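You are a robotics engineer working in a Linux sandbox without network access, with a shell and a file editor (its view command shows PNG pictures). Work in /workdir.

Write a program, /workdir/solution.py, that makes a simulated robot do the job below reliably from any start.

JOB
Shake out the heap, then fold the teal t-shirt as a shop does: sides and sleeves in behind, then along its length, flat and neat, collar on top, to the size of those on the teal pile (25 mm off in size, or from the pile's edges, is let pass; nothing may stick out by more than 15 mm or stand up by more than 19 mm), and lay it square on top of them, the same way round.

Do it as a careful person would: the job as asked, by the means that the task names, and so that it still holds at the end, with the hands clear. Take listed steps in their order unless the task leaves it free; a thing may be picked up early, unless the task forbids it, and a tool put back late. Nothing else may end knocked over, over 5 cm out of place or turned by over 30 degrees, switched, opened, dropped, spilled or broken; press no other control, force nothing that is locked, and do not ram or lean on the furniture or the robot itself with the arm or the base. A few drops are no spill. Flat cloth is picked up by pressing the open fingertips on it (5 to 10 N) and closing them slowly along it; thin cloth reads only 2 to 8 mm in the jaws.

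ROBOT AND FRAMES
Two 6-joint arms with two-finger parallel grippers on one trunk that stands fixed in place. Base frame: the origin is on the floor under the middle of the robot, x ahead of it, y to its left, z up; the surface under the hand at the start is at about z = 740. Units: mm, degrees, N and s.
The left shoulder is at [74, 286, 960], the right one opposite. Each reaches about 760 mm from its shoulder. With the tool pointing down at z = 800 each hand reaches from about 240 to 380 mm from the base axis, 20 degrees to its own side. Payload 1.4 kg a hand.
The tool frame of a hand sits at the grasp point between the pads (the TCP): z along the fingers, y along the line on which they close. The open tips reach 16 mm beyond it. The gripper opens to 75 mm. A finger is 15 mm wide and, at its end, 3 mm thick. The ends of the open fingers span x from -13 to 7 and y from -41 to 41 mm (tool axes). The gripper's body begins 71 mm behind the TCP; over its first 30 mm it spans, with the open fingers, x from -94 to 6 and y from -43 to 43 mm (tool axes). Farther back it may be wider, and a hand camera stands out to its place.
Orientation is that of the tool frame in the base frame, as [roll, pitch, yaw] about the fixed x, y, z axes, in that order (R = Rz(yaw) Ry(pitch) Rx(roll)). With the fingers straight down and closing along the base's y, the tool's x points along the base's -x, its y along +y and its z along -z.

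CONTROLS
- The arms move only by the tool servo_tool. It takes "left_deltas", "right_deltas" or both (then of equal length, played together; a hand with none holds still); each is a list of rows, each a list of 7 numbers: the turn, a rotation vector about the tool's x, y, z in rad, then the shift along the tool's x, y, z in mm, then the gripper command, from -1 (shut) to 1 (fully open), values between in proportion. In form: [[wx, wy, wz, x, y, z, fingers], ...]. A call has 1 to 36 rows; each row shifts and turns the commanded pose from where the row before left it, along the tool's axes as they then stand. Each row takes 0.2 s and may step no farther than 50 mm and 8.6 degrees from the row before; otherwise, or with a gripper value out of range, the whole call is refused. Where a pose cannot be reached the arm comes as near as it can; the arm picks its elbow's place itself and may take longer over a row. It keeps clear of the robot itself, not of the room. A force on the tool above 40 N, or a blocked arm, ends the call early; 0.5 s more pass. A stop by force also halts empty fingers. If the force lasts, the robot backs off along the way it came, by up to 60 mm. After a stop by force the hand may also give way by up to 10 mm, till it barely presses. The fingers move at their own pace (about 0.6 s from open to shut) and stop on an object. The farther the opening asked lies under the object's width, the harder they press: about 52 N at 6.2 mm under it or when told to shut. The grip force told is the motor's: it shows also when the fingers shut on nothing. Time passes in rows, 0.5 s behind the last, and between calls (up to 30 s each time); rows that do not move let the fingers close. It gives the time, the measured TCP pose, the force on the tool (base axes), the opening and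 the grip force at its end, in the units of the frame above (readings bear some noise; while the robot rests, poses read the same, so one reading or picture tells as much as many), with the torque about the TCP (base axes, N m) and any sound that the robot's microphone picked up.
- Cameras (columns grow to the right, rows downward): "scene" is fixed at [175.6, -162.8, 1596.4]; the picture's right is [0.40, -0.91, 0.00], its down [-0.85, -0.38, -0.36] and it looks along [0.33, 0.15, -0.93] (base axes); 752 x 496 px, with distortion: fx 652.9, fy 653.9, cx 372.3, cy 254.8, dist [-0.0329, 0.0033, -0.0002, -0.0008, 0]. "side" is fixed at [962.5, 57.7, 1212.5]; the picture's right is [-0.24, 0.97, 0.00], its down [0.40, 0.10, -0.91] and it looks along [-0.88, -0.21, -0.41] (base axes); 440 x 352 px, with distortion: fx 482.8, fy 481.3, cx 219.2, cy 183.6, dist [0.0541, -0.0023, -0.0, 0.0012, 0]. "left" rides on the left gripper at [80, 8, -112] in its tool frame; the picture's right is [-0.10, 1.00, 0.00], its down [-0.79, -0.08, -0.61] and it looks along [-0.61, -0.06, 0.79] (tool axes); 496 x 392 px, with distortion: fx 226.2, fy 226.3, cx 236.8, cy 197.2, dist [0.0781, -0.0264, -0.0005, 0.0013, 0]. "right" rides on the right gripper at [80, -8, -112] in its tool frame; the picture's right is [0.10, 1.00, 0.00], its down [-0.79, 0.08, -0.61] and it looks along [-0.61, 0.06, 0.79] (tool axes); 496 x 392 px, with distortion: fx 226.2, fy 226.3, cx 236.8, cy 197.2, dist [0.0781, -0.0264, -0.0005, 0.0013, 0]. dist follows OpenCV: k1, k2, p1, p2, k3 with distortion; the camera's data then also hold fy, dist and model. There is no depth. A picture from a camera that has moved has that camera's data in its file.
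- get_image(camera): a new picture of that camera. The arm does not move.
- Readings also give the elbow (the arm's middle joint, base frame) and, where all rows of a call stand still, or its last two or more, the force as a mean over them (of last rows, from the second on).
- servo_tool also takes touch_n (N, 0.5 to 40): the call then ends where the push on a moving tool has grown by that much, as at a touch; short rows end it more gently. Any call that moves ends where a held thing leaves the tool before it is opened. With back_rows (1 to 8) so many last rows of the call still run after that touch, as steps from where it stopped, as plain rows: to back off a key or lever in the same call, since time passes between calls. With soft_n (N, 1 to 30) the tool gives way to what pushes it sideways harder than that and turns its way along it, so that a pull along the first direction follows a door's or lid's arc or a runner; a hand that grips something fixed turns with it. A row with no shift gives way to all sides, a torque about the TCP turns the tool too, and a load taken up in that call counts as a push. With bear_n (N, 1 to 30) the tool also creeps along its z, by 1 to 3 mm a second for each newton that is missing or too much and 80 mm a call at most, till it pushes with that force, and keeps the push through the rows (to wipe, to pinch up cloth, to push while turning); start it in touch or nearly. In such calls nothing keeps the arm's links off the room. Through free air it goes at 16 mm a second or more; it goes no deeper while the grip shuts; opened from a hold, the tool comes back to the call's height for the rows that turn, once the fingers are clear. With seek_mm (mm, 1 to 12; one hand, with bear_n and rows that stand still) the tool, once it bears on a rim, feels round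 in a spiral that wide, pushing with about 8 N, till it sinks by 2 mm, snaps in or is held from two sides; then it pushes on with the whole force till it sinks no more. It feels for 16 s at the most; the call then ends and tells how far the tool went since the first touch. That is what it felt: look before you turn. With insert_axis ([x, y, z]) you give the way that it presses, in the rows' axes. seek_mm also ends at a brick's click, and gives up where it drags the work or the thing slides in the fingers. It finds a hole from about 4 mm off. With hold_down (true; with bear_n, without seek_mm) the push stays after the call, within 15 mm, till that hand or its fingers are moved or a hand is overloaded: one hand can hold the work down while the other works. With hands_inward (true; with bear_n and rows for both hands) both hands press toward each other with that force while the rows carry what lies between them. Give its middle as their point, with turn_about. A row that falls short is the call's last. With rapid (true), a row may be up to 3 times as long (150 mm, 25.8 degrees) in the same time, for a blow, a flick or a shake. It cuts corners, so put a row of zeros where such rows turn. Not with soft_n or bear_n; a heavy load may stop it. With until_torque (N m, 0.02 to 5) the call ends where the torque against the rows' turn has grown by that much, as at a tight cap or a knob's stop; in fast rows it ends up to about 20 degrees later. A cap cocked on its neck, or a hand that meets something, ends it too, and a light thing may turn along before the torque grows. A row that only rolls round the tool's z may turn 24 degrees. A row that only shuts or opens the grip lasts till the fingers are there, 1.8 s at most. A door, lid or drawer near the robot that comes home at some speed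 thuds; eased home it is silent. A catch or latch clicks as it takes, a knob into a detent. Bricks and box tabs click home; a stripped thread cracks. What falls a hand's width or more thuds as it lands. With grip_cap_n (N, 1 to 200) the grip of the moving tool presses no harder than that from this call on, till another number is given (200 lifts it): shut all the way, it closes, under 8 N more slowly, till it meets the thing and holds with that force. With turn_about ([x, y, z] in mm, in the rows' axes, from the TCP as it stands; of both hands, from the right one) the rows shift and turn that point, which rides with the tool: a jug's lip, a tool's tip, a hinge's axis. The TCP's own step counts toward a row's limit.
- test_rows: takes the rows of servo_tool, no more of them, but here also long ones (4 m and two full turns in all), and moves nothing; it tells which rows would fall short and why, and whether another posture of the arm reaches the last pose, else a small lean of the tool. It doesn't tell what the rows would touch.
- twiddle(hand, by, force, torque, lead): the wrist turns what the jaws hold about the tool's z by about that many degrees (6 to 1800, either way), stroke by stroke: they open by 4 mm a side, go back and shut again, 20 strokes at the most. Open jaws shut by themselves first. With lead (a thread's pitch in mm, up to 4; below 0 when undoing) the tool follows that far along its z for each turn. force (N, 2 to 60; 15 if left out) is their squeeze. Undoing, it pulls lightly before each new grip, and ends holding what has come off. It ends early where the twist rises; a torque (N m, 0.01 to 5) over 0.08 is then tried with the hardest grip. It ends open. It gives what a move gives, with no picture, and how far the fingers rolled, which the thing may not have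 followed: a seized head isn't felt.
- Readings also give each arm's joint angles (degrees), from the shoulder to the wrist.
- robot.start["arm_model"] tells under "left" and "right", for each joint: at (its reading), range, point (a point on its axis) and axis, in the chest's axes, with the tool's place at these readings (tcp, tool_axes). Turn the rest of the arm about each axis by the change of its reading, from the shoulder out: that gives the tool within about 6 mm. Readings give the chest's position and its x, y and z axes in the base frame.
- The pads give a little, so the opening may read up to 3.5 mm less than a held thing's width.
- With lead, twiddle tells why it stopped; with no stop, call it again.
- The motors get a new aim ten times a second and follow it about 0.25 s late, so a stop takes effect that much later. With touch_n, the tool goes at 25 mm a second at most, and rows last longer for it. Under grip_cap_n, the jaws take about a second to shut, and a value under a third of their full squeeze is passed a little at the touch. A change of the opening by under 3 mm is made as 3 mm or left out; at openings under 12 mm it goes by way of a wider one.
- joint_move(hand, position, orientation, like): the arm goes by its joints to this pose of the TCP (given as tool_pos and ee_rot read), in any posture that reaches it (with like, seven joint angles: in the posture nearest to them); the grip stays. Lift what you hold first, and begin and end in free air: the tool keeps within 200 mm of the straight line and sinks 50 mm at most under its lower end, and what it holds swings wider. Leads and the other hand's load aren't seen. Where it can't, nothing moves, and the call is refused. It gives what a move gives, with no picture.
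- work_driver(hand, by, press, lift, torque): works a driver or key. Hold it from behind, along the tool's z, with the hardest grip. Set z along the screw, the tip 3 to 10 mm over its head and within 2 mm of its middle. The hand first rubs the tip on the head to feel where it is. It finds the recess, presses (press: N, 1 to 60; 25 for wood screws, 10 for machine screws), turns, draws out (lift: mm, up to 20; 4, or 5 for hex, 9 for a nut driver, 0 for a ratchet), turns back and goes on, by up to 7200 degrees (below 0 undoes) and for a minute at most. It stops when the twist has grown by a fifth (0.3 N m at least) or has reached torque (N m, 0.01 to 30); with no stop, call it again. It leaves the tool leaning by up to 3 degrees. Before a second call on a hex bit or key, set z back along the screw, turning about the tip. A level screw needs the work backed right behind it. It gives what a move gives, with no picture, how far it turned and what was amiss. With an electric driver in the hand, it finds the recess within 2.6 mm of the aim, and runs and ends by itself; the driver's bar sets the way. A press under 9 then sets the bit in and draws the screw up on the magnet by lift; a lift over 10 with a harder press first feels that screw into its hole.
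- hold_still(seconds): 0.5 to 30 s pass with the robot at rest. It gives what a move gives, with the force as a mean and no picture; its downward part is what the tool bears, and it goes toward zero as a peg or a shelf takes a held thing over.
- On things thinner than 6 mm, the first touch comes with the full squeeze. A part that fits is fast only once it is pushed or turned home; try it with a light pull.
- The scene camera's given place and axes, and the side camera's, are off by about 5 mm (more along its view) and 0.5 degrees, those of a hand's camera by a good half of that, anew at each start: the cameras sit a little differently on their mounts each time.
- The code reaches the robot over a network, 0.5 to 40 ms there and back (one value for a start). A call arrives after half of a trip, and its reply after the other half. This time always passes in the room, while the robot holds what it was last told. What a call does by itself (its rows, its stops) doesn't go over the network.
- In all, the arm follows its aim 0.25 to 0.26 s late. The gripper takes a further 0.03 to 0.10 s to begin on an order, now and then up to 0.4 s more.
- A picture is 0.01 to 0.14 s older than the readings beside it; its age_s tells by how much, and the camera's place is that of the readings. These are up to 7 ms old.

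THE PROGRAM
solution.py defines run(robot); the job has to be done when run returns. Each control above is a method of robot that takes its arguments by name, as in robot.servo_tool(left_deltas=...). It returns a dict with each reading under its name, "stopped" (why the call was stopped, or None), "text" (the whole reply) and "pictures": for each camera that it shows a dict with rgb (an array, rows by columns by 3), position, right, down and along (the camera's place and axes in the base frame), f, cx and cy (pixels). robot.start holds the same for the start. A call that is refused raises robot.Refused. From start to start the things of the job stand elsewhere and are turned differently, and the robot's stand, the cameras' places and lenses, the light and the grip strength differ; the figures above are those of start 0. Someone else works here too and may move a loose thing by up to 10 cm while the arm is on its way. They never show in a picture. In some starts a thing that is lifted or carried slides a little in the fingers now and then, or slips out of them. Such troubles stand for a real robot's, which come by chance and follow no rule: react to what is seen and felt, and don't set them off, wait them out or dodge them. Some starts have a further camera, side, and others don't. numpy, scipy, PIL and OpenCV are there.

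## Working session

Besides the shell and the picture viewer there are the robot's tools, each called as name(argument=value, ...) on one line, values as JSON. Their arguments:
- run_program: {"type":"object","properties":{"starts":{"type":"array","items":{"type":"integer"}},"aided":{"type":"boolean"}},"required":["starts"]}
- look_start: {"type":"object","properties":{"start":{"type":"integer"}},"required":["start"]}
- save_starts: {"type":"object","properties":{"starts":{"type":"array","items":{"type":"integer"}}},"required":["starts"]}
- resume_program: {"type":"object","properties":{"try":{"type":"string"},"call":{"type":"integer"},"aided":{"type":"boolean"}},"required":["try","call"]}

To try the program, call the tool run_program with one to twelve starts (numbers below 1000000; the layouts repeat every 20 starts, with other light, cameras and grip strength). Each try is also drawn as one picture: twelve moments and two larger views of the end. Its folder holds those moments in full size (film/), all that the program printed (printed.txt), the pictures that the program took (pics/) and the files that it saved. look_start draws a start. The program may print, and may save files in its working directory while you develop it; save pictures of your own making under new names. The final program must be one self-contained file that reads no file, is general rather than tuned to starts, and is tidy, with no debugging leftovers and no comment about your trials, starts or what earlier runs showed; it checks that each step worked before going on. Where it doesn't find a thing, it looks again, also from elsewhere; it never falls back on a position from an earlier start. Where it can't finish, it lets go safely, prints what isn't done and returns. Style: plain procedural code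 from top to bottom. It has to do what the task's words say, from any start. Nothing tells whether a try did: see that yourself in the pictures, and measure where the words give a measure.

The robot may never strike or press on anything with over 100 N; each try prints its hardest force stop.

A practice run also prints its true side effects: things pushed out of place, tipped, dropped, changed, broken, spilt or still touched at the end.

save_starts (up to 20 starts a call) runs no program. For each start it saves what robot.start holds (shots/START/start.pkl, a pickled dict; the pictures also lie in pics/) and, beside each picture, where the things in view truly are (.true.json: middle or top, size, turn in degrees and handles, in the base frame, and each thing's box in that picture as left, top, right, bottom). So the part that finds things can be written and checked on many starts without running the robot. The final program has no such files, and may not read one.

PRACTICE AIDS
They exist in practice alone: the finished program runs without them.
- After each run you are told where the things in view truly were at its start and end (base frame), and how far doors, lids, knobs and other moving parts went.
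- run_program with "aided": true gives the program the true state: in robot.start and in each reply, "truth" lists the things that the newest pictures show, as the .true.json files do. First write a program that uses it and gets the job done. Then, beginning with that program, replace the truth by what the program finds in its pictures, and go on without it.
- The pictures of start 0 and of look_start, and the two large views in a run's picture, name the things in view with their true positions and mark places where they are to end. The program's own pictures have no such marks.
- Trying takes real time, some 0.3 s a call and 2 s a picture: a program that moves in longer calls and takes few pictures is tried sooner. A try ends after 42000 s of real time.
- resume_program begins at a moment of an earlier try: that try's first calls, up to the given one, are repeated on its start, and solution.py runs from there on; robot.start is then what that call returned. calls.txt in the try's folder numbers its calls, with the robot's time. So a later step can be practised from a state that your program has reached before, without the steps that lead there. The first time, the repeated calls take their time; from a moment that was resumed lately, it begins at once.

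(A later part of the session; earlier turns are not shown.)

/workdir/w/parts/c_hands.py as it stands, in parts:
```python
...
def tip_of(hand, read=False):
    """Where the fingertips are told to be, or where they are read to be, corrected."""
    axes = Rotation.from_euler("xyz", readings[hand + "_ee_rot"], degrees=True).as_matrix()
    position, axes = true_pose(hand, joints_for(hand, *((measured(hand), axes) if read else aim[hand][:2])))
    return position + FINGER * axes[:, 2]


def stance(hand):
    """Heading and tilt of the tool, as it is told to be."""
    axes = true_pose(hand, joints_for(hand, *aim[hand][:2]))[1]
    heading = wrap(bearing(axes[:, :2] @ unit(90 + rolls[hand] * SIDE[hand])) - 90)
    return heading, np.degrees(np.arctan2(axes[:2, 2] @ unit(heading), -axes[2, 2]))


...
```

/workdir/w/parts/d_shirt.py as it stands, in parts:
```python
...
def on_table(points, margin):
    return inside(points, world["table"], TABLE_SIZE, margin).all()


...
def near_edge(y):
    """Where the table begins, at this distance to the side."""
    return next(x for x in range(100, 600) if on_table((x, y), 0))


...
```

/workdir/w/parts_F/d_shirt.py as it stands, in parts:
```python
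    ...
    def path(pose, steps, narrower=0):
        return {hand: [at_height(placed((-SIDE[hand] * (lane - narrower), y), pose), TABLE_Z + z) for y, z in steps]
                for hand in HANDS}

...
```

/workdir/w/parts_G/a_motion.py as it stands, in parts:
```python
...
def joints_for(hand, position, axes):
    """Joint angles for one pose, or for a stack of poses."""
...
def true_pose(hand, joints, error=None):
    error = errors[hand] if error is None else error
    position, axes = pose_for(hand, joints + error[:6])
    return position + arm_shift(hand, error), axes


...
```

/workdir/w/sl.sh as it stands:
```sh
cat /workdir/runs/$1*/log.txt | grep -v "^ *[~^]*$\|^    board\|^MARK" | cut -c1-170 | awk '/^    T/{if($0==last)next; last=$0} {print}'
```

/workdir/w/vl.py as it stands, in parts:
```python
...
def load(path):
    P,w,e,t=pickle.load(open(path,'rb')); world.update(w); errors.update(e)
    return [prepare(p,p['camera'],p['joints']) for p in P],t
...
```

View /workdir/w/o.png

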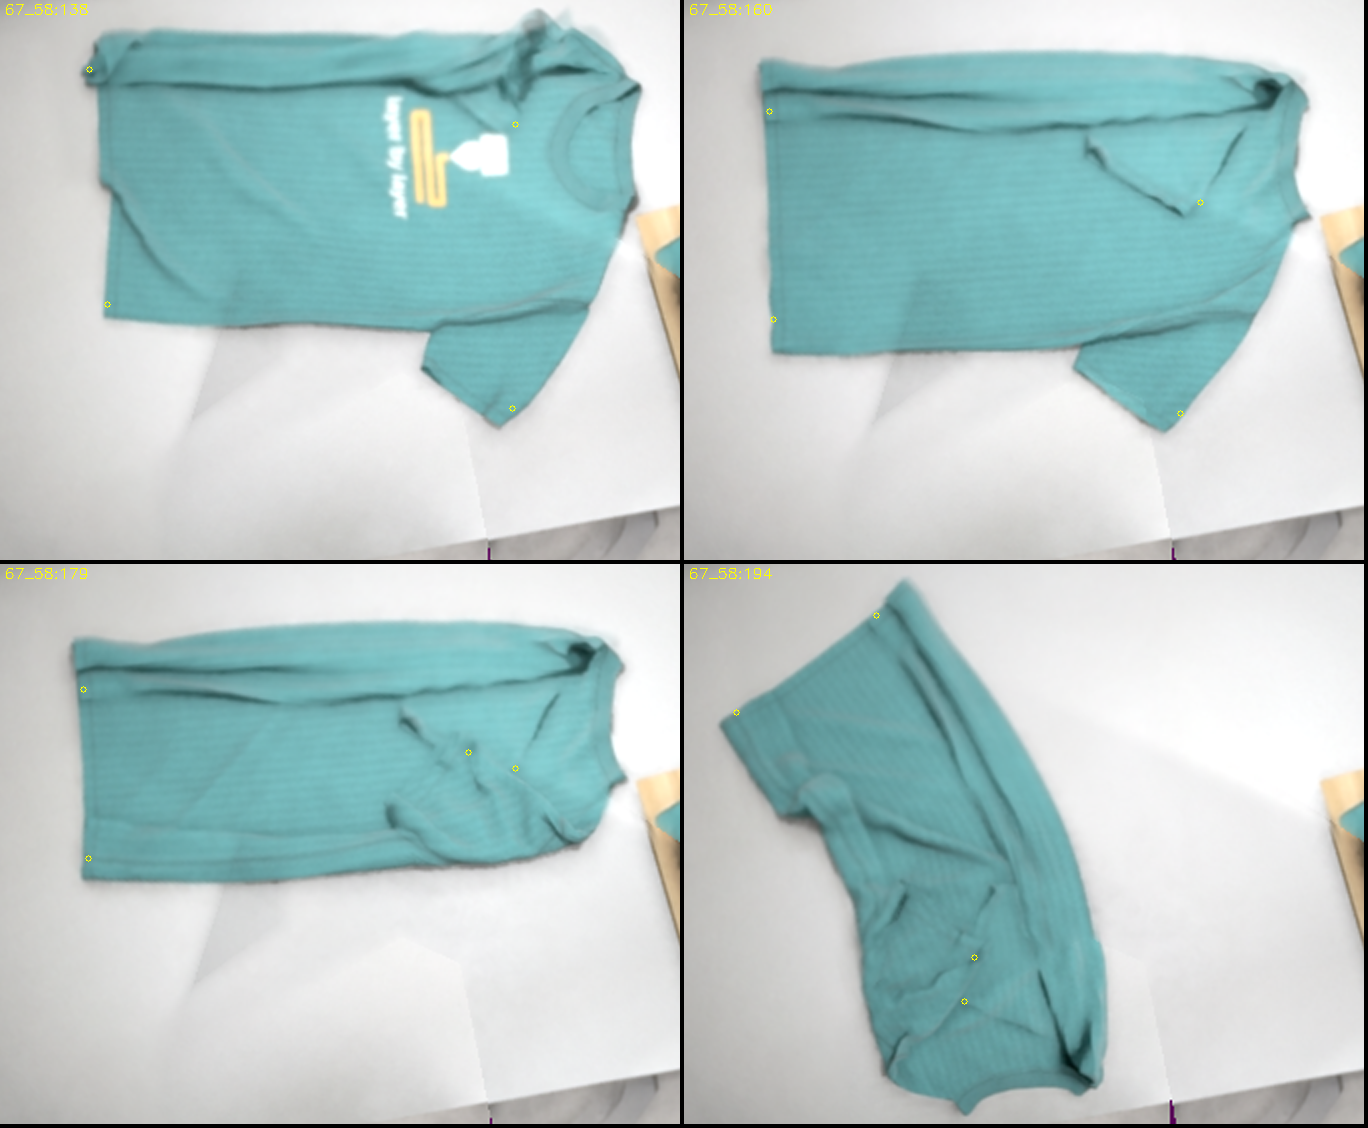

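View /workdir/runs/067_start46/film.png

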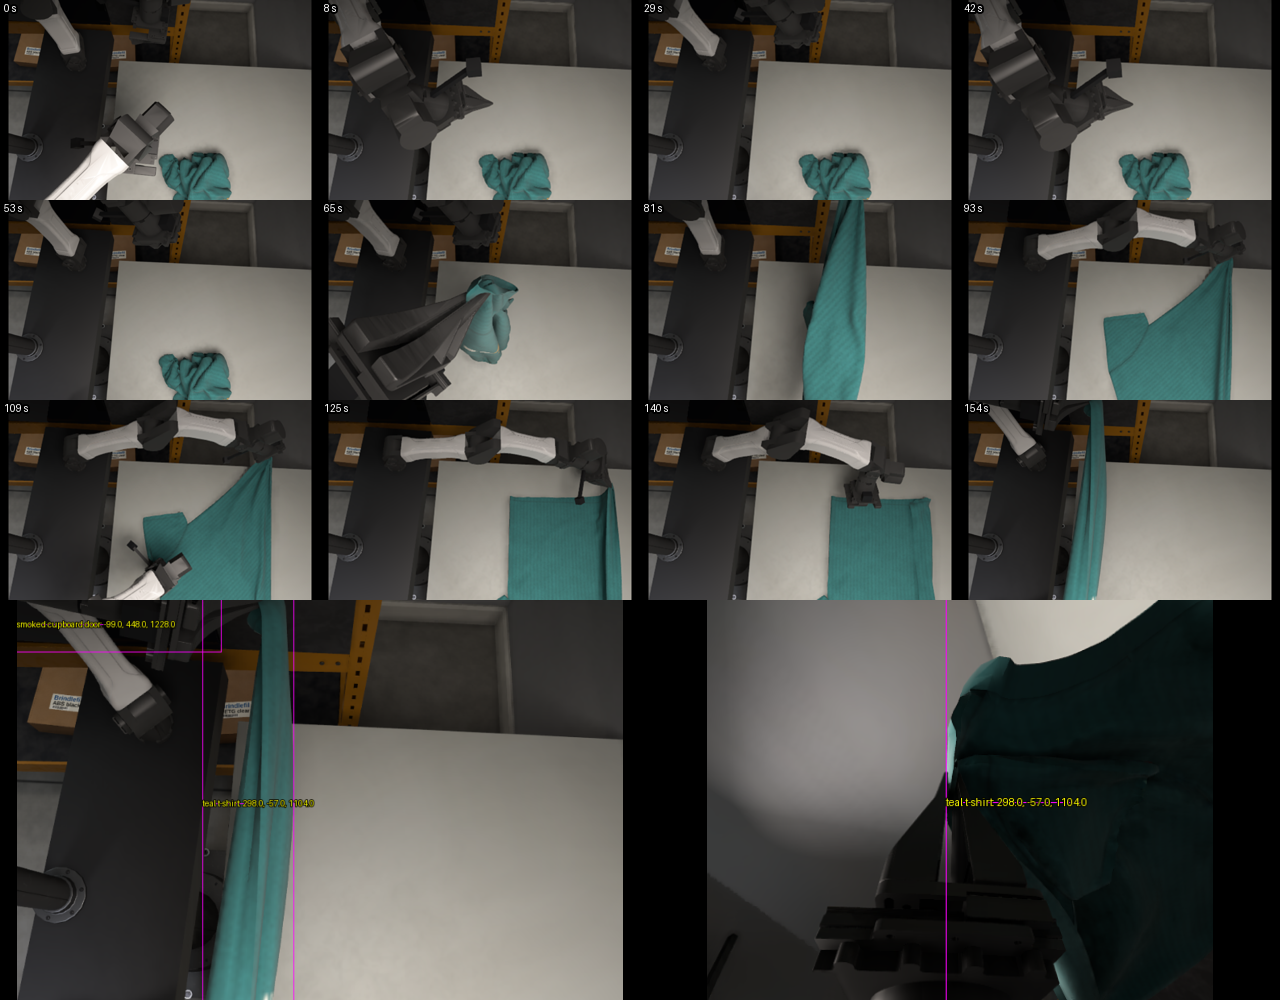

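```bash
cd /workdir; cat w/sn.py; python3 w/sn.py 3 640 '067_start58/snap_1[245]*' '064_start25/snap_10[79]*'; cat > /tmp/q.py <<'EOF'
import sys; sys.path.insert(0,'/workdir/w')
from vl import *
for st in ['067_start46/st/110','067_start46/st/88','067_start58/st/143','067_start58/st/146','067_start58/st/147','067_start58/st/149','064_start25/st/102','064_start25/st/105','064_start25/st/108']:
    S=pickle.load(open(f'/workdir/runs/{st}.pkl','rb')); world.update(S['world']); errors.update(S['errors']); aim.update(S['aim']); rolls.update(S['rolls']); readings.update(S['readings'])
    print(st,world['table'],rolls)
    for h in HANDS:
        print('  ',h,readings[h+'_joint angles'],readings[h+'_elbow'],joints_for(h,*aim[h][:2]),tip_of(h),tip_of(h,True),np.array(stance(h)),errors[h][:9], true_pose(h,joints_for(h,*aim[h][:2]))[1].T.ravel())
EOF
python3 /tmp/q.py; grep -h -A12 'smoked' shots/6/pics/*.true.json | tr -d '\n ' | head -c 1200
```

```text
"""sn.py cols scale files...: crops round the teal"""
import sys,glob,cv2,numpy as np
cols,S=int(sys.argv[1]),int(sys.argv[2]); fs=sum([sorted(glob.glob('/workdir/runs/'+a)) for a in sys.argv[3:]],[]); ims=[]
for f in fs:
    im=cv2.imread(f); b,g,r=cv2.GaussianBlur(im,(0,0),2).astype(float).transpose(2,0,1); m=((g-r)/(g+r+20)>.2).astype(np.uint8)
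    n,l,st,_=cv2.connectedComponentsWithStats(m); x,y,w,h=st[1+st[1:,4].argmax()][:4] if n>1 else (0,0,*im.shape[1::-1])
    s=int(max(w,h)*1.15+20); c=cv2.getRectSubPix(cv2.copyMakeBorder(im,400,400,400,400,0),(s,s),(400+x+w/2,400+y+h/2)); c=cv2.resize(c,(S,S),interpolation=cv2.INTER_CUBIC)
    c=(255*(c/255)**.7).astype(np.uint8); cv2.putText(c,f.split('/')[3][:3]+' '+f.split('/')[-1][5:-4],(4,14),0,.5,(0,255,255)); ims.append(c)
ims+=[ims[0]*0]*(-len(ims)%cols)
cv2.imwrite('/workdir/w/o2.png',np.vstack([np.hstack(ims[i:i+cols]) for i in range(0,len(ims),cols)]))
067_start46/st/110 [ 600.6 -312.6    1.8] {'left': -65, 'right': -65}
   left [6.4, 2.4, 0.0, 44.4, 69.2, 87.0, -61.6] [90.9, 297.1, 1223.8] [-62.2 -28.6  75.9  81.8  67.2  23.2] [ 270.   292.9 1285. ] [ 452.6  284.2 1292.2] [10. 75.] [-0.4 -0.1 -0.5  3.4 -0.   2.3 -0.1 -0.7  0.8] [-0.3  0.9 -0.4  0.2  0.5  0.9  1.   0.2 -0.3]
   right [-6.9, 3.3, 0.0, 44.9, 71.2, 75.2, -71.3] [94.8, -303.8, 1224.0] [ 23.7 -25.4  65.4  82.6 -34.1 -45.9] [ 270.  -349.9 1285. ] [ 452.  -342.5 1289.7] [-15.  63.] [ 0.2 -0.4 -0.1  1.1  0.1  1.  -0.3 -0.8  2.2] [-0.4 -0.8 -0.4 -0.3  0.5 -0.8  0.9 -0.2 -0.5]
067_start46/st/88 [ 600.6 -312.6    1.8] {'left': 85, 'right': 85}
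   left [-7.9, 8.0, 0.0, 25.5, 73.3, 87.0, 87.5] [115.8, 308.1, 1220.9] [ 52.3 -19.3  52.9  79.7 -53.9 -65.7] [ 290.   304.7 1360. ] [ 449.1  296.1 1368.1] [-5. 75.] [-0.4 -0.1 -0.5  3.4 -0.   2.3 -0.1 -0.7  0.8] [-0.1 -1.  -0.1 -0.2  0.1 -1.   1.  -0.1 -0.3]
   right [-21.6, 4.9, 0.0, 37.9, 64.7, 64.6, 77.8] [100.1, -315.9, 1223.0] [-54.9 -19.3  55.7  77.9  51.9  63.9] [ 290.  -334.7 1360. ] [ 446.5 -327.3 1368.1] [ 0. 75.] [ 0.2 -0.4 -0.1  1.1  0.1  1.  -0.3 -0.8  2.2] [-0.   1.  -0.1  0.3  0.1  1.   1.  -0.  -0.3]
067_start58/st/143 [ 631.2 -211.5   10.4] {'left': 0, 'right': 0}
   left [0.3, 69.6, 0.0, 46.7, 57.0, 58.6, -76.4] [326.9, 298.2, 1052.0] [ -0.5  72.8  48.6  53.9 -30.9  77.2] [584.  238.4 709.8] [592.7 237.8 746.7] [-81.7  30. ] [-0.3 -0.2 -0.5  0.2  1.3  2.3 -0.7  1.1 -0.6] [-0.1  0.9 -0.5  1.   0.1  0.   0.1 -0.5 -0.9]
   right [-9.4, 61.2, 0.0, 61.9, 48.7, 62.4, -91.2] [308.1, -340.9, 1087.0] [ -9.2  64.   63.4  45.7  27.1 -92. ] [ 575.  -341.4  716.9] [ 581.5 -341.8  747.1] [78.3 27. ] [ 0.1 -0.1  0.2  5.5 -0.1  4.9 -0.7 -1.1  2.2] [-0.2 -0.9 -0.5 -1.   0.2 -0.   0.1  0.4 -0.9]
067_start58/st/146 [ 631.2 -211.5   10.4] {'left': -65, 'right': -65}
   left [10.5, 7.0, 0.0, 39.5, 72.8, 92.9, -59.9] [111.1, 289.8, 1222.0] [-5.4  3.8 43.5 70.2 -0.6 62.3] [ 450.   300.2 1300. ] [ 454.6  274.  1293.2] [-5. 63.] [-0.3 -0.2 -0.5  0.2  1.3  2.3 -0.7  1.1 -0.6] [-0.1  0.9 -0.4  0.4  0.4  0.8  0.9 -0.1 -0.5]
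   right [-1.5, 3.8, 0.0, 37.4, 74.3, 83.1, -73.1] [97.9, -300.8, 1223.1] [ -6.6   4.2  37.   73.8  10.1 -75.7] [ 450.  -357.2 1300. ] [ 448.3 -333.3 1296.6] [ 5. 60.] [ 0.1 -0.1  0.2  5.5 -0.1  4.9 -0.7 -1.1  2.2] [-0.1 -0.9 -0.4 -0.5  0.4 -0.8  0.9  0.1 -0.5]
067_start58/st/147 [ 631.2 -211.5   10.4] {'left': -65, 'right': -65}
   left [7.0, 6.0, 0.0, 40.4, 72.8, 87.7, -61.5] [106.8, 294.0, 1223.1] [-46.3 -28.8  73.3  77.7  45.8  38.3] [ 270.   292.1 1285. ] [ 453.   282.7 1294. ] [ 5. 69.] [-0.3 -0.2 -0.5  0.2  1.3  2.3 -0.7  1.1 -0.6] [-0.2  0.9 -0.4  0.3  0.4  0.8  0.9  0.1 -0.4]
   right [-5.4, 4.2, 0.0, 37.1, 74.6, 78.0, -74.8] [98.9, -304.0, 1223.2] [ 53.6 -29.4  77.2  84.1 -73.5 -23.7] [ 270.  -349.1 1285. ] [ 449.2 -342.4 1296.1] [-25.  78.] [ 0.1 -0.1  0.2  5.5 -0.1  4.9 -0.7 -1.1  2.2] [-0.5 -0.8 -0.4  0.   0.5 -0.9  0.9 -0.4 -0.2]
067_start58/st/149 [ 631.2 -211.5   10.4] {'left': -65, 'right': -65}
   left [46.7, -27.6, 0.0, 72.9, 77.1, 133.1, -38.9] [-10.1, 375.0, 1194.0] [-4.1 84.8 31.8  4.   2.5 60.5] [795.  292.1 785. ] [ 275.6  277.3 1282.4] [ 0. 60.] [-0.3 -0.2 -0.5  0.2  1.3  2.3 -0.7  1.1 -0.6] [-0.2  0.9 -0.4  0.5  0.4  0.8  0.9  0.  -0.5]
   right [53.1, -28.4, 0.0, 77.3, 85.8, 160.2, -21.8] [-3.9, -385.0, 1192.0] [ -0.5  78.9  36.    8.6   0.4 -70.1] [ 795.  -349.1  785. ] [ 273.3 -341.4 1273.9] [ 0. 51.] [ 0.1 -0.1  0.2  5.5 -0.1  4.9 -0.7 -1.1  2.2] [-0.3 -0.9 -0.3 -0.6  0.4 -0.7  0.8 -0.  -0.6]
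064_start25/st/102 [ 521.6 -398.5   -8.9] {'left': 0, 'right': 0}
   left [8.5, 51.5, 0.0, 79.7, 38.3, 76.7, -78.1] [284.1, 266.2, 1124.0] [ -8.1  53.8  81.3  35.7 -13.5  78.7] [534.1 235.5 722.2] [540.7 231.3 745.8] [-86.  15.] [-0.  -0.3 -0.2  6.5 -1.2 -1.3 -0.1 -0.8  2.2] [-0.1  1.  -0.3  1.   0.1 -0.   0.  -0.3 -1. ]
   right [-15.5, 66.1, 0.0, 53.7, 62.9, 59.0, -96.9] [312.1, -370.1, 1066.8] [-15.4  68.6  55.   59.9  30.5 -97.3] [ 547.2 -381.9  721.6] [ 551.2 -382.1  749. ] [78.4 30. ] [ 0.2 -0.2 -0.3 -1.  -0.6  3.2 -0.1  0.5  1.9] [-0.2 -0.8 -0.5 -1.   0.2 -0.   0.1  0.5 -0.9]
064_start25/st/105 [ 521.6 -398.5   -8.9] {'left': -65, 'right': -65}
   left [16.3, 7.9, 0.0, 31.8, 76.2, 99.6, -60.4] [114.1, 284.1, 1220.9] [-11.4   5.8  34.3  74.    6.7  63. ] [ 450.   287.7 1300. ] [ 449.5  263.6 1293.1] [-5. 60.] [-0.  -0.3 -0.2  6.5 -1.2 -1.3 -0.1 -0.8  2.2] [-0.1  0.9 -0.4  0.5  0.4  0.8  0.9 -0.1 -0.5]
   right [-10.8, 5.0, 0.0, 42.9, 72.8, 74.4, -75.1] [102.0, -308.0, 1223.1] [-15.6   6.   41.7  72.4  18.7 -77.8] [ 450.  -394.7 1300. ] [ 448.9 -368.9 1295.1] [ 5. 63.] [ 0.2 -0.2 -0.3 -1.  -0.6  3.2 -0.1  0.5  1.9] [-0.1 -0.9 -0.4 -0.4  0.4 -0.8  0.9  0.1 -0.5]
064_start25/st/108 [ 521.6 -398.5   -8.9] {'left': -65, 'right': -65}
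   left [62.2, -25.1, 0.0, 67.9, 83.1, 144.8, -30.7] [16.9, 381.0, 1199.2] [-10.   81.3  37.6  -2.5  22.7  53.1] [795.  278.6 785. ] [ 282.6  268.5 1276. ] [15. 60.] [-0.  -0.3 -0.2  6.5 -1.2 -1.3 -0.1 -0.8  2.2] [-0.4  0.8 -0.4  0.3  0.5  0.8  0.8  0.2 -0.5]
   right [-30.6, -28.0, 0.0, 71.9, 76.4, 60.7, -81.3] [-30.0, -246.9, 1192.7] [ -4.5  84.6  35.6  -1.6   4.4 -70.1] [ 795.  -385.6  785. ] [ 282.6 -379.  1283.5] [ 0. 63.] [ 0.2 -0.2 -0.3 -1.  -0.6  3.2 -0.1  0.5  1.9] [-0.2 -0.9 -0.4 -0.4  0.4 -0.8  0.9 -0.  -0.5]
```

View /workdir/w/o2.png

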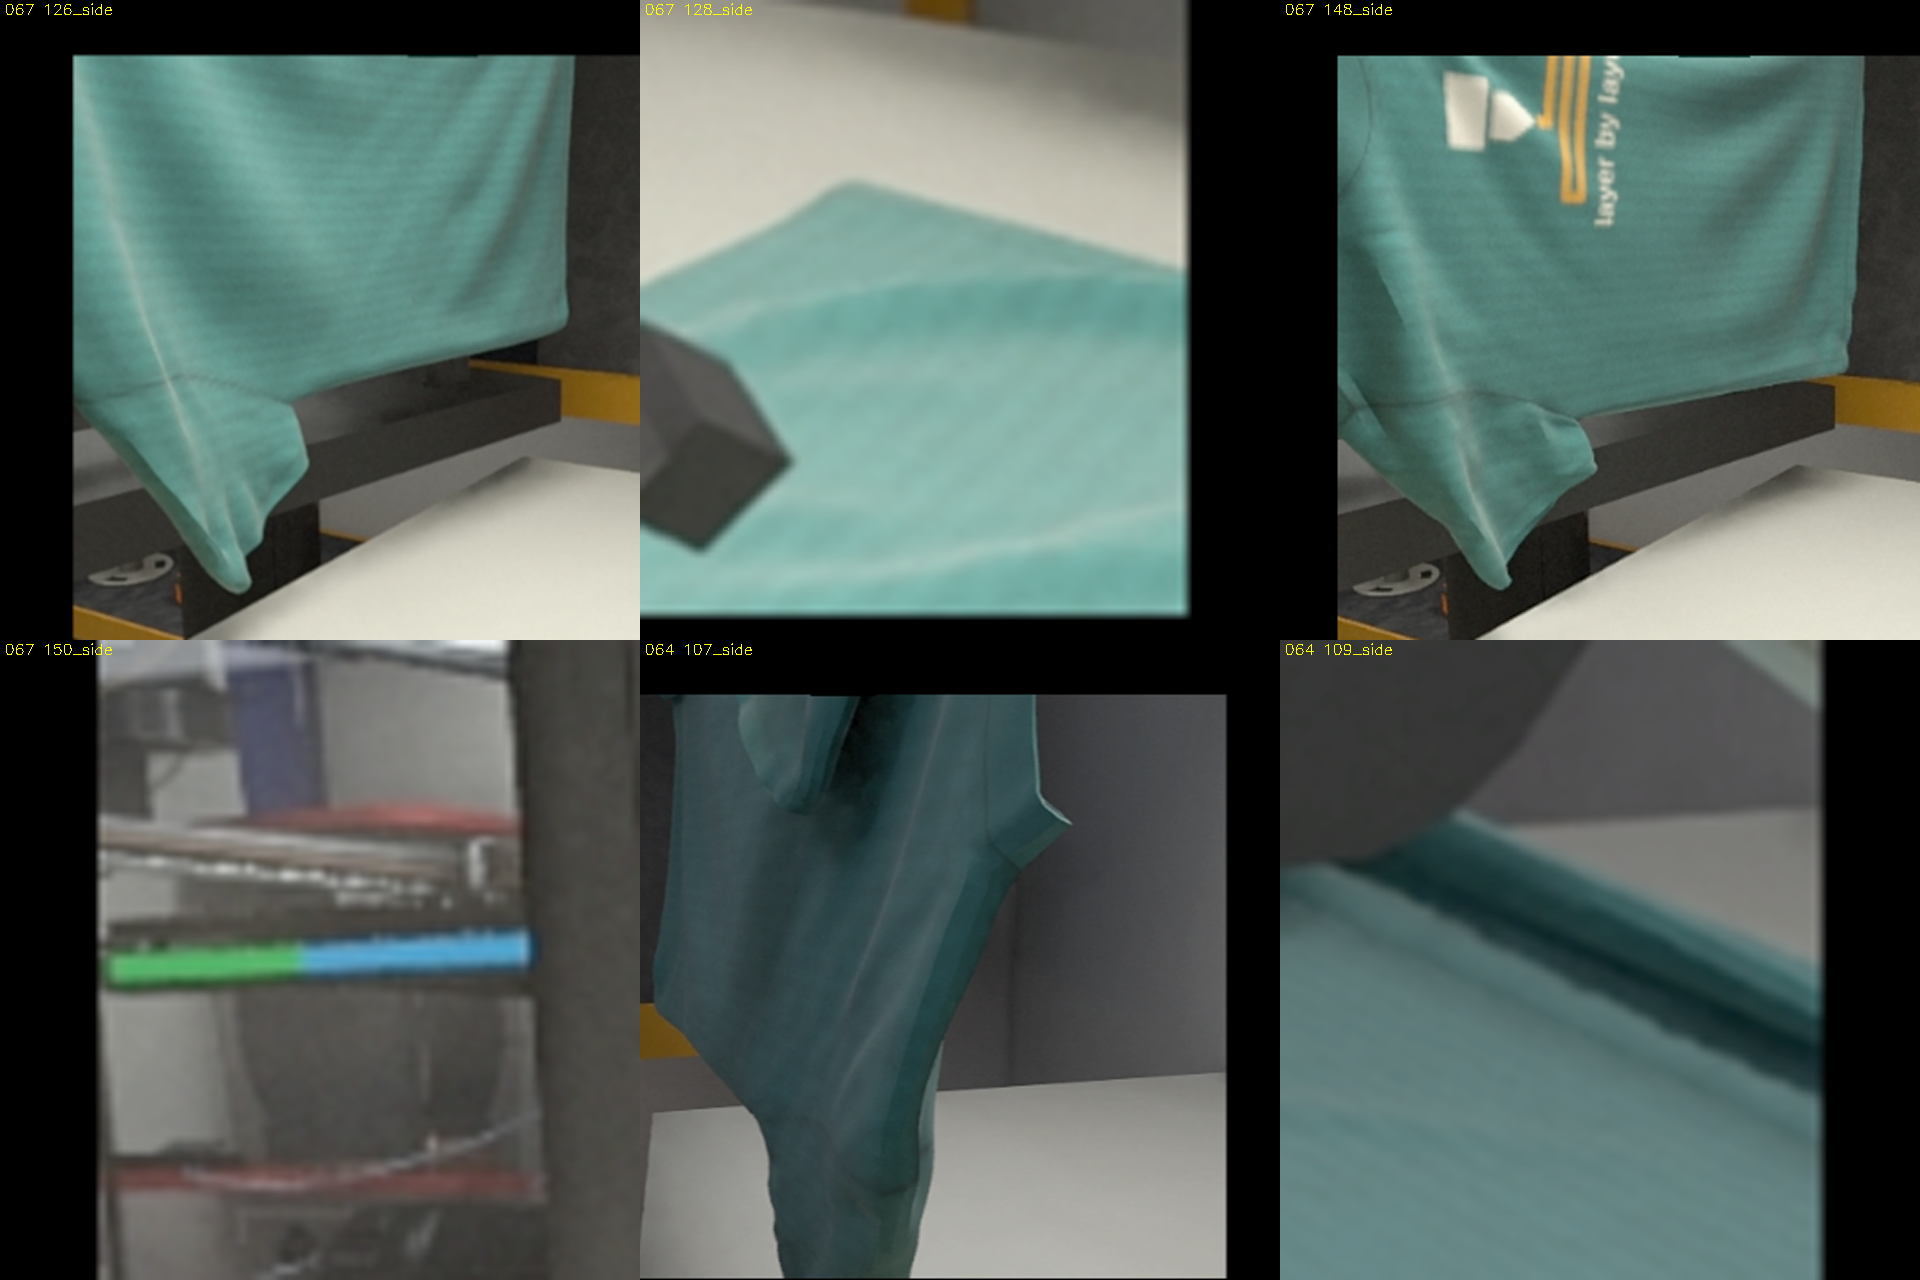

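```bash
cd /workdir; sh w/sl.sh 064_start25 | awk '/^#151/{p=1} /^#185/{p=0} p'; cat > /tmp/q.py <<'EOF'
import sys; sys.path.insert(0,'/workdir/w')
from vl import *
for n in range(152,184):
    f=f'/workdir/runs/064_start25/st/{n}.pkl'
    if not os.path.exists(f): continue
    S=pickle.load(open(f,'rb')); world.update(S['world']); errors.update(S['errors']); aim.update(S['aim']); rolls.update(S['rolls'])
    print(n,*[(tip_of(h),np.array(stance(h))) for h in HANDS])
import glob
seen={}
for f in sorted(glob.glob('/workdir/runs/*/st/*.pkl')):
    s=int(f.split('start')[1].split('/')[0])
    if s in seen: continue
    S=pickle.load(open(f,'rb'))
    if 'table' in S['world'] and 'home' in S['world']: seen[s]=S['world']
for s,w in sorted(seen.items(),key=lambda a:a[0]%20):
    world.update(w); print(s,w['table'],w['home'],'edge',[near_edge(y) for y in(-300,-150,0,150)],'left',[max(y for y in range(0,900) if on_table((x,y),0)) for x in (400,800)])
EOF
python3 /tmp/q.py; python3 w/sn.py 4 480 '064_start25/snap_1[5-8]*scene*' '064_start25/snap_1[5-8]*side*'
```

```text
#151 4r 208.8s 8R  |l 252,137,830 e5,-1,7 F2,0,-0 w44.8 |r 263,-128,825 e4,3,5 F-0,0,1 w45.0
#152 6r 209.8s 2  |l 255,135,777 e7,-2,6 F0,-1,2 w44.8 |r 262,-129,771 e3,2,3 F1,0,2 w45.0
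#153 15r 210.9s 3  |l 253,127,761 e10,-12,16 F-1,2,9 w44.8 |r 266,-127,755 e8,6,14 F-3,-3,19 w45.0
#154 14r 212.1s 1  |l 257,123,763 e15,-16,18 F1,1,7 w2.1 |r 278,-120,756 e21,13,14 F-0,-2,12 w1.7
#155 58r 216.0s 16R  |l 586,151,817 e2,-4,7 F-7,2,-0 w1.9 |r 600,-111,811 e3,4,12 F-1,1,1 w1.7
    T [[750, 229, 749], [819, 151, 747], [492, 85, 795], [491, 29, 767]] neck [597, 35, 771] open 0.32 top 816.0
#158 23r 217.4s 3  |l 590,146,777 e7,-5,23 F1,-0,6 w1.9 |r 602,-107,759 e4,4,16 F-6,-0,2 w1.7
    T [[751, 229, 749], [820, 151, 747], [502, 86, 795], [494, 29, 769]] neck [599, 37, 757] open 0.32 top 801.0
#161 49r 219.9s 9  |l 398,170,779 e37,-13,23 F4,-0,5 w1.9 |r 399,-66,758 e23,10,13 F3,0,4 w1.7
    T [[605, 236, 749], [660, 147, 747], [327, 126, 793], [314, 70, 768]] neck [418, 68, 760] open 0.32 top 799.0
#164 19r 221.0s 2  |l 400,168,782 e2,-2,4 F-3,1,2 w1.9 |r 401,-65,762 e2,1,4 F-1,-2,1 w1.7
    T [[605, 236, 749], [660, 147, 747], [324, 125, 794], [313, 69, 767]] neck [421, 69, 754] open 0.32 top 799.0
PEEK 165
hem [639.6 198.  -66.3] 0.6623376623376623 -59.97048358943388 [700.7  71.5 -87.1]
#166 55r 224.2s 11  |l 476,254,827 e-1,-6,5 F-2,0,-1 w1.9 |r 610,20,809 e-1,2,6 F-6,-2,1 w1.7
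    T [[603, 237, 749], [659, 148, 747], [446, 160, 767], [410, 89, 761]] neck [557, 164, 795] open 0.29 top 816.0
#169 29r 226.1s 6R  |l 486,251,775 e6,-3,18 F-3,0,8 w1.9 |r 615,26,758 e8,4,18 F0,-0,2 w1.7
    T [[608, 238, 750], [662, 154, 747], [450, 161, 762], [412, 91, 761]] neck [557, 165, 772] open 0.29 top 791.0
#172 47r 228.6s 9R  |l 341,88,783 e32,-12,22 F3,1,6 w1.9 |r 466,-102,760 e19,12,14 F1,1,5 w1.7
    T [[480, 91, 749], [523, 8, 749], [316, 25, 767], [274, -41, 761]] neck [427, 24, 765] open 0.27 top 791.0
#175 16r 229.7s 2  |l 343,87,787 e2,-2,4 F-2,2,1 w1.9 |r 467,-100,766 e2,2,6 F-2,-0,0 w1.7
    T [[480, 91, 749], [523, 5, 747], [316, 25, 767], [273, -41, 761]] neck [429, 26, 764] open 0.28 top 791.0
#176 71r 233.8s 16  |l 504,207,796 e4,-6,9 F-0,-0,1 w1.9 |r 634,-24,777 e1,3,9 F-8,-1,1 w1.7
    T [[493, 107, 749], [539, 16, 746], [468, 114, 767], [410, 55, 757]] neck [586, 119, 757] open 0.3 top 781.0
#179 19r 235.3s 1  |l 504,208,794 e4,-5,7 F0,0,0 w45.4 |r 633,-24,777 e1,3,9 F-1,-0,0 w45.4
#182 9r 236.1s 1  |l 504,208,794 e4,-5,7 F-0,-0,1 w45.4 |r 633,-24,777 e1,3,9 F-1,0,-0 w45.4
#183 18r 237.7s 4  |l 499,209,955 e-2,-3,-6 F-2,-1,-2 w45.4 |r 635,-28,941 e1,-1,0 F3,0,1 w45.4
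#184 2r 239.8s 8R  |l 337,257,1114 e3,-4,3 F2,-0,2 w45.4 |r 340,-296,1110 e3,4,-1 F1,0,1 w45.4
    T [[493, 106, 749], [539, 15, 747], [467, 113, 767], [410, 55, 757]] neck [590, 124, 742] open 0.31 top 781.0Traceback (most recent call last):
  File "/tmp/q.py", line 7, in <module>
    print(n,*[(tip_of(h),np.array(stance(h))) for h in HANDS])
               ~~~~~~^^^
  File "/workdir/w/parts/c_hands.py", line 13, in tip_of
    axes = Rotation.from_euler("xyz", readings[hand + "_ee_rot"], degrees=True).as_matrix()
                                      ~~~~~~~~^^^^^^^^^^^^^^^^^^
KeyError: 'left_ee_rot'
```

View /workdir/w/o2.png

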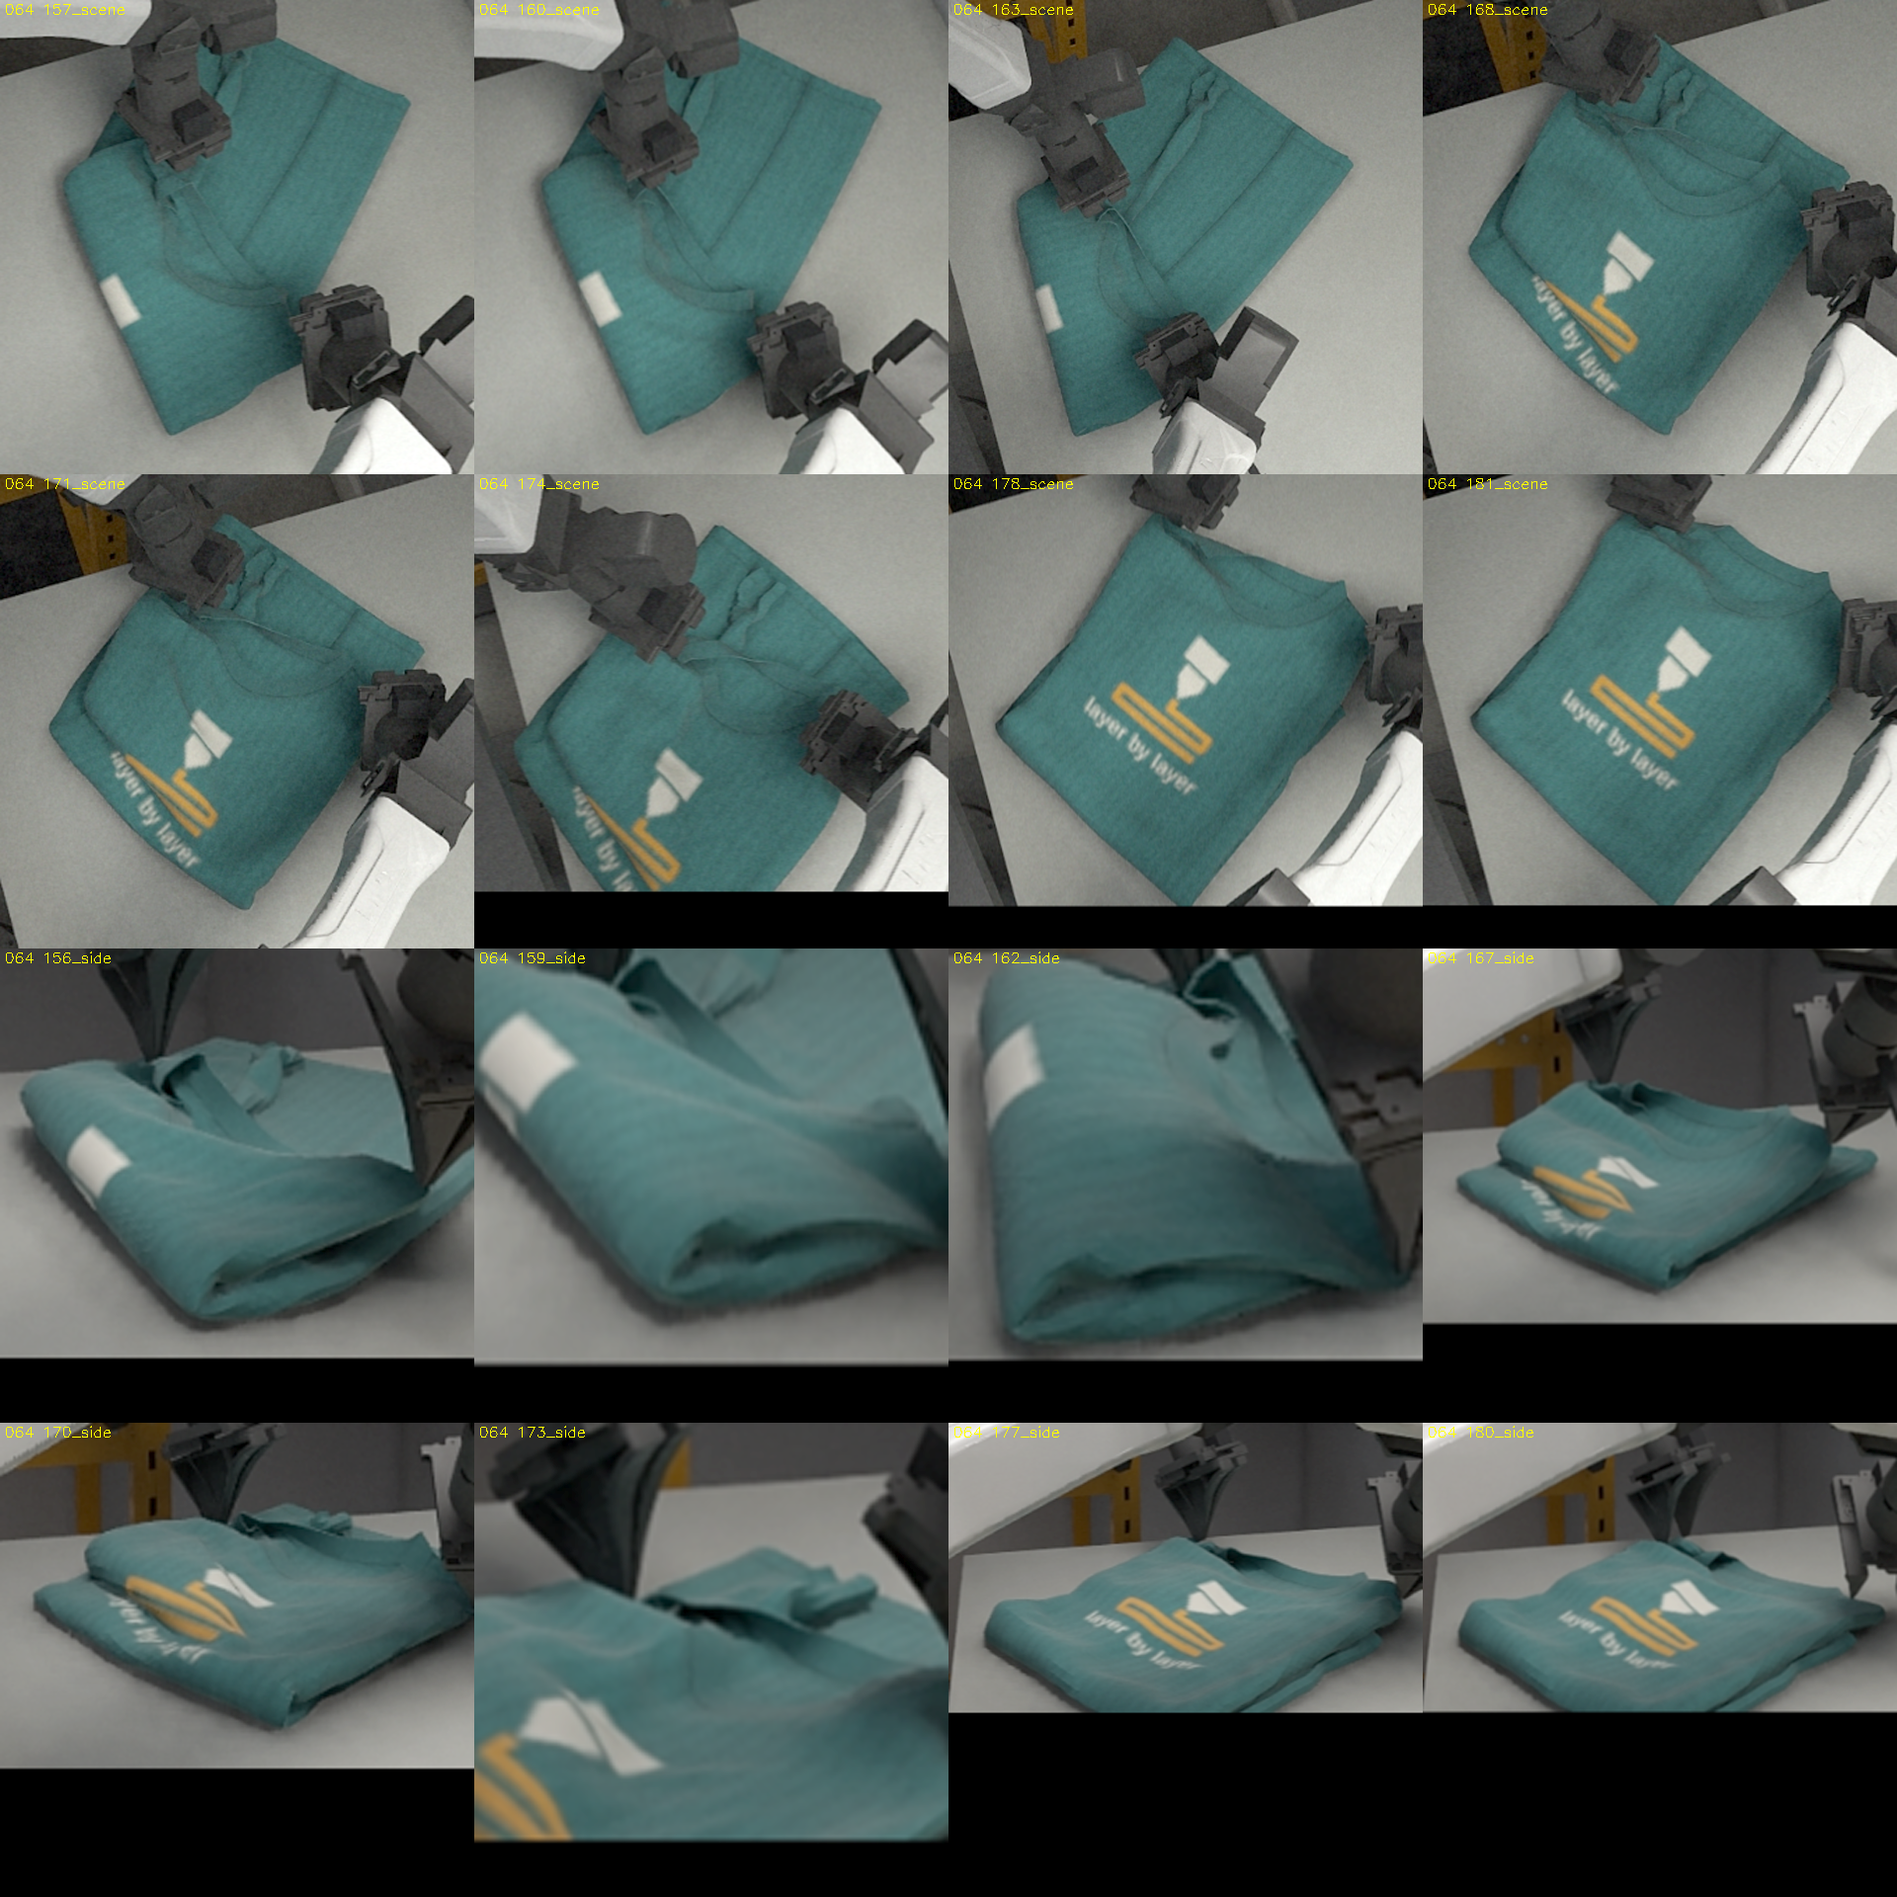

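```bash
cd /workdir; sed -i "s/rolls.update(S\['rolls'\])$/rolls.update(S['rolls']); readings.update(S['readings'])/" /tmp/q.py; python3 /tmp/q.py; ls runs/*/cal.pkl | wc -l; grep -h '^CAL' runs/*/log.txt | cut -c1-100 | sort -t'[' -k2 -n | awk '{print}' | head -60
```

```text
152 (array([245.6, 136.6, 758. ]), array([-112.1,   48. ])) (array([ 256.5, -123.1,  758. ]), array([92.9, 27. ]))
153 (array([240.7, 138.1, 731.8]), array([-112.1,   48. ])) (array([ 254.8, -124.5,  731.7]), array([92.9, 27. ]))
154 (array([240.7, 138.1, 731.8]), array([-112.1,   48. ])) (array([ 254.8, -124.5,  731.7]), array([92.9, 27. ]))
155 (array([582.4, 153.9, 792. ]), array([-87.1,  27. ])) (array([ 595.7, -105.7,  792. ]), array([77.9, 36. ]))
158 (array([582.6, 149.9, 736. ]), array([-87.1,  27. ])) (array([ 595.5, -101.7,  736. ]), array([82.9, 39. ]))
161 (array([360.6, 183.6, 736. ]), array([-87.1,  27. ])) (array([373.5, -68.1, 736. ]), array([92.9, 27. ]))
164 (array([397.2, 170.5, 758.8]), array([-87.1,  26.9])) (array([396.1, -57.9, 748.8]), array([92.9, 27. ]))
166 (array([479.4, 255.6, 800. ]), array([-55.,  24.])) (array([609.5,  30.5, 800. ]), array([75., 51.]))
169 (array([481.4, 252.1, 736. ]), array([-60.,  21.])) (array([607.5,  34. , 736. ]), array([65., 45.]))
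172 (array([315.4, 110. , 736. ]), array([-60.,  27.])) (array([ 441.5, -108.2,  736. ]), array([115.,  27.]))
175 (array([346.5,  97. , 758.2]), array([-60. ,  27.1])) (array([460.4, -96.3, 750.7]), array([115.,  27.]))
176 (array([502.1, 210.2, 765. ]), array([-60.,  27.])) (array([632.2, -14.9, 765. ]), array([70., 51.]))
179 (array([502.1, 210.2, 765. ]), array([-60.,  27.])) (array([632.2, -14.9, 765. ]), array([70., 51.]))
182 (array([502.1, 210.2, 765. ]), array([-60.,  27.])) (array([632.2, -14.9, 765. ]), array([70., 51.]))
183 (array([502.1, 210.2, 940. ]), array([-60.,  27.])) (array([632.2, -14.9, 940. ]), array([70., 60.]))
20 [ 553.4 -421.7  -14.6] [ 361.  -516.9  -13.7] edge [172, 211, 250, 289] left [341, 237]
40 [ 553.5 -422.2  -14.6] [ 361.  -516.7  -13.8] edge [172, 211, 251, 290] left [341, 237]
25 [ 521.4 -398.4   -8.9] [ 342.4 -550.5  -11.7] edge [132, 156, 179, 203] left [328, 266]
46 [ 600.6 -312.6    1.8] [ 431.7 -492.5    3.5] edge [201, 196, 191, 187] left [381, 393]
27 [ 521.2 -408.5  -11.5] [ 330.9 -579.     1. ] edge [136, 166, 197, 228] left [330, 249]
32 [ 644.4 -153.1   14.4] [ 545.  -381.3   13.4] edge [270, 231, 193, 154] left [506, 609]
53 [ 642.1 -191.5    9.9] [ 574.6 -344.8   16.7] edge [255, 229, 203, 177] left [476, 546]
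58 [ 631.2 -211.5   10.4] [ 511.1 -418.7   19.1] edge [241, 214, 186, 159] left [457, 531]
37
CAL {'table': array([ 520.9, -408.6,  -11.6]), 'board': array([ 330.7, -579.3,    1.1])} {'left': ar
CAL {'table': array([ 520.9, -408.7,  -11.6]), 'board': array([ 330.6, -579.3,    1.1])} {'left': ar
CAL {'table': array([ 521.1, -408.6,  -11.6]), 'board': array([ 331. , -579.2,    1.1])} {'left': ar
CAL {'table': array([ 521.1, -408.8,  -11.6]), 'board': array([ 331.1, -579.4,    1.1])} {'left': ar
CAL {'table': array([ 521.1, -409.2,  -11.5]), 'board': array([ 330.7, -579.2,    1.1])} {'left': ar
CAL {'table': array([ 521.2, -408.5,  -11.5]), 'board': array([ 330.9, -579. ,    1. ])} {'left': ar
CAL {'table': array([ 521.4, -398.4,   -8.9]), 'board': array([ 342.4, -550.5,  -11.7])} {'left': ar
CAL {'table': array([ 521.6, -398.5,   -8.9]), 'board': array([ 342.4, -550.3,  -11.7])} {'left': ar
CAL {'table': array([ 521.6, -398.6,   -8.9]), 'board': array([ 342.4, -550.1,  -11.7])} {'left': ar
CAL {'table': array([ 521.7, -398.5,   -8.8]), 'board': array([ 342.7, -550.2,  -11.7])} {'left': ar
CAL {'table': array([ 553.4, -421.5,  -14.6]), 'board': array([ 360.9, -516.7,  -13.7])} {'left': ar
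CAL {'table': array([ 553.4, -421.7,  -14.6]), 'board': array([ 361. , -516.9,  -13.7])} {'left': ar
CAL {'table': array([ 553.5, -422.2,  -14.6]), 'board': array([ 361. , -516.7,  -13.8])} {'left': ar
CAL {'table': array([ 553.6, -421.5,  -14.5]), 'board': array([ 361.1, -516.8,  -13.7])} {'left': ar
CAL {'table': array([ 553.6, -421.6,  -14.5]), 'board': array([ 361.1, -516.6,  -13.7])} {'left': ar
CAL {'table': array([ 553.6, -421.6,  -14.5]), 'board': array([ 361.2, -516.4,  -13.7])} {'left': ar
CAL {'table': array([ 600.6, -312.6,    1.8]), 'board': array([ 431.7, -492.5,    3.5])} {'left': ar
CAL {'table': array([ 631.2, -211.5,   10.4]), 'board': array([ 511.1, -418.7,   19.1])} {'left': ar
CAL {'table': array([ 642.1, -191.5,    9.9]), 'board': array([ 574.6, -344.8,   16.7])} {'left': ar
CAL {'table': array([ 644.1, -153.5,   14.4]), 'board': array([ 544.7, -381.7,   13.4])} {'left': ar
CAL {'table': array([ 644.4, -153.1,   14.4]), 'board': array([ 545. , -381.3,   13.4])} {'left': ar
CAL {'table': array([ 644.4, -195. ,    9.9]), 'board': array([ 576.2, -345.1,   16.8])} {'left': ar
CAL {'table': array([ 644.5, -153.3,   14.4]), 'board': array([ 545. , -381.1,   13.4])} {'left': ar
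CAL {'table': array([ 644.5, -153.3,   14.4]), 'board': array([ 545.2, -381.4,   13.4])} {'left': ar
CAL {'table': array([ 644.5, -153.9,   14.3]), 'board': array([ 544.9, -381.6,   13.4])} {'left': ar
CAL {'table': array([ 644.5, -194.4,    9.9]), 'board': array([ 576.2, -344.8,   16.8])} {'left': ar
CAL {'table': array([ 644.6, -153.3,   14.4]), 'board': array([ 545.3, -381.3,   13.5])} {'left': ar
CAL {'table': array([ 644.6, -153.5,   14.4]), 'board': array([ 545.1, -381.4,   13.4])} {'left': ar
CAL {'table': array([ 644.7, -153.7,   14.4]), 'board': array([ 545.1, -381.5,   13.4])} {'left': ar
CAL {'table': array([ 644.7, -194.9,    9.9]), 'board': array([ 576.2, -344.3,   16.8])} {'left': ar
CAL {'table': array([ 644.8, -153. ,   14.4]), 'board': array([ 545.3, -380.9,   13.4])} {'left': ar
CAL {'table': array([ 644.8, -194.8,    9.9]), 'board': array([ 576. , -344.5,   16.8])} {'left': ar
CAL {'table': array([ 644.9, -194.6,    9.9]), 'board': array([ 576.3, -344.6,   16.8])} {'left': ar
CAL {'table': array([ 646.6, -154.6,   14.1]), 'board': array([ 546.3, -382.5,   13.3])} {'left': ar
CAL {'table': array([ 646.7, -153.9,   14.1]), 'board': array([ 546.6, -382. ,   13.2])} {'left': ar
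CAL {'table': array([ 646.8, -154.9,   14.1]), 'board': array([ 546.3, -382.5,   13.2])} {'left': ar
CAL {'table': array([ 662.1, -172.4,   12.2]), 'board': array([ 538.9, -370.9,   19.1])} {'left': ar
```

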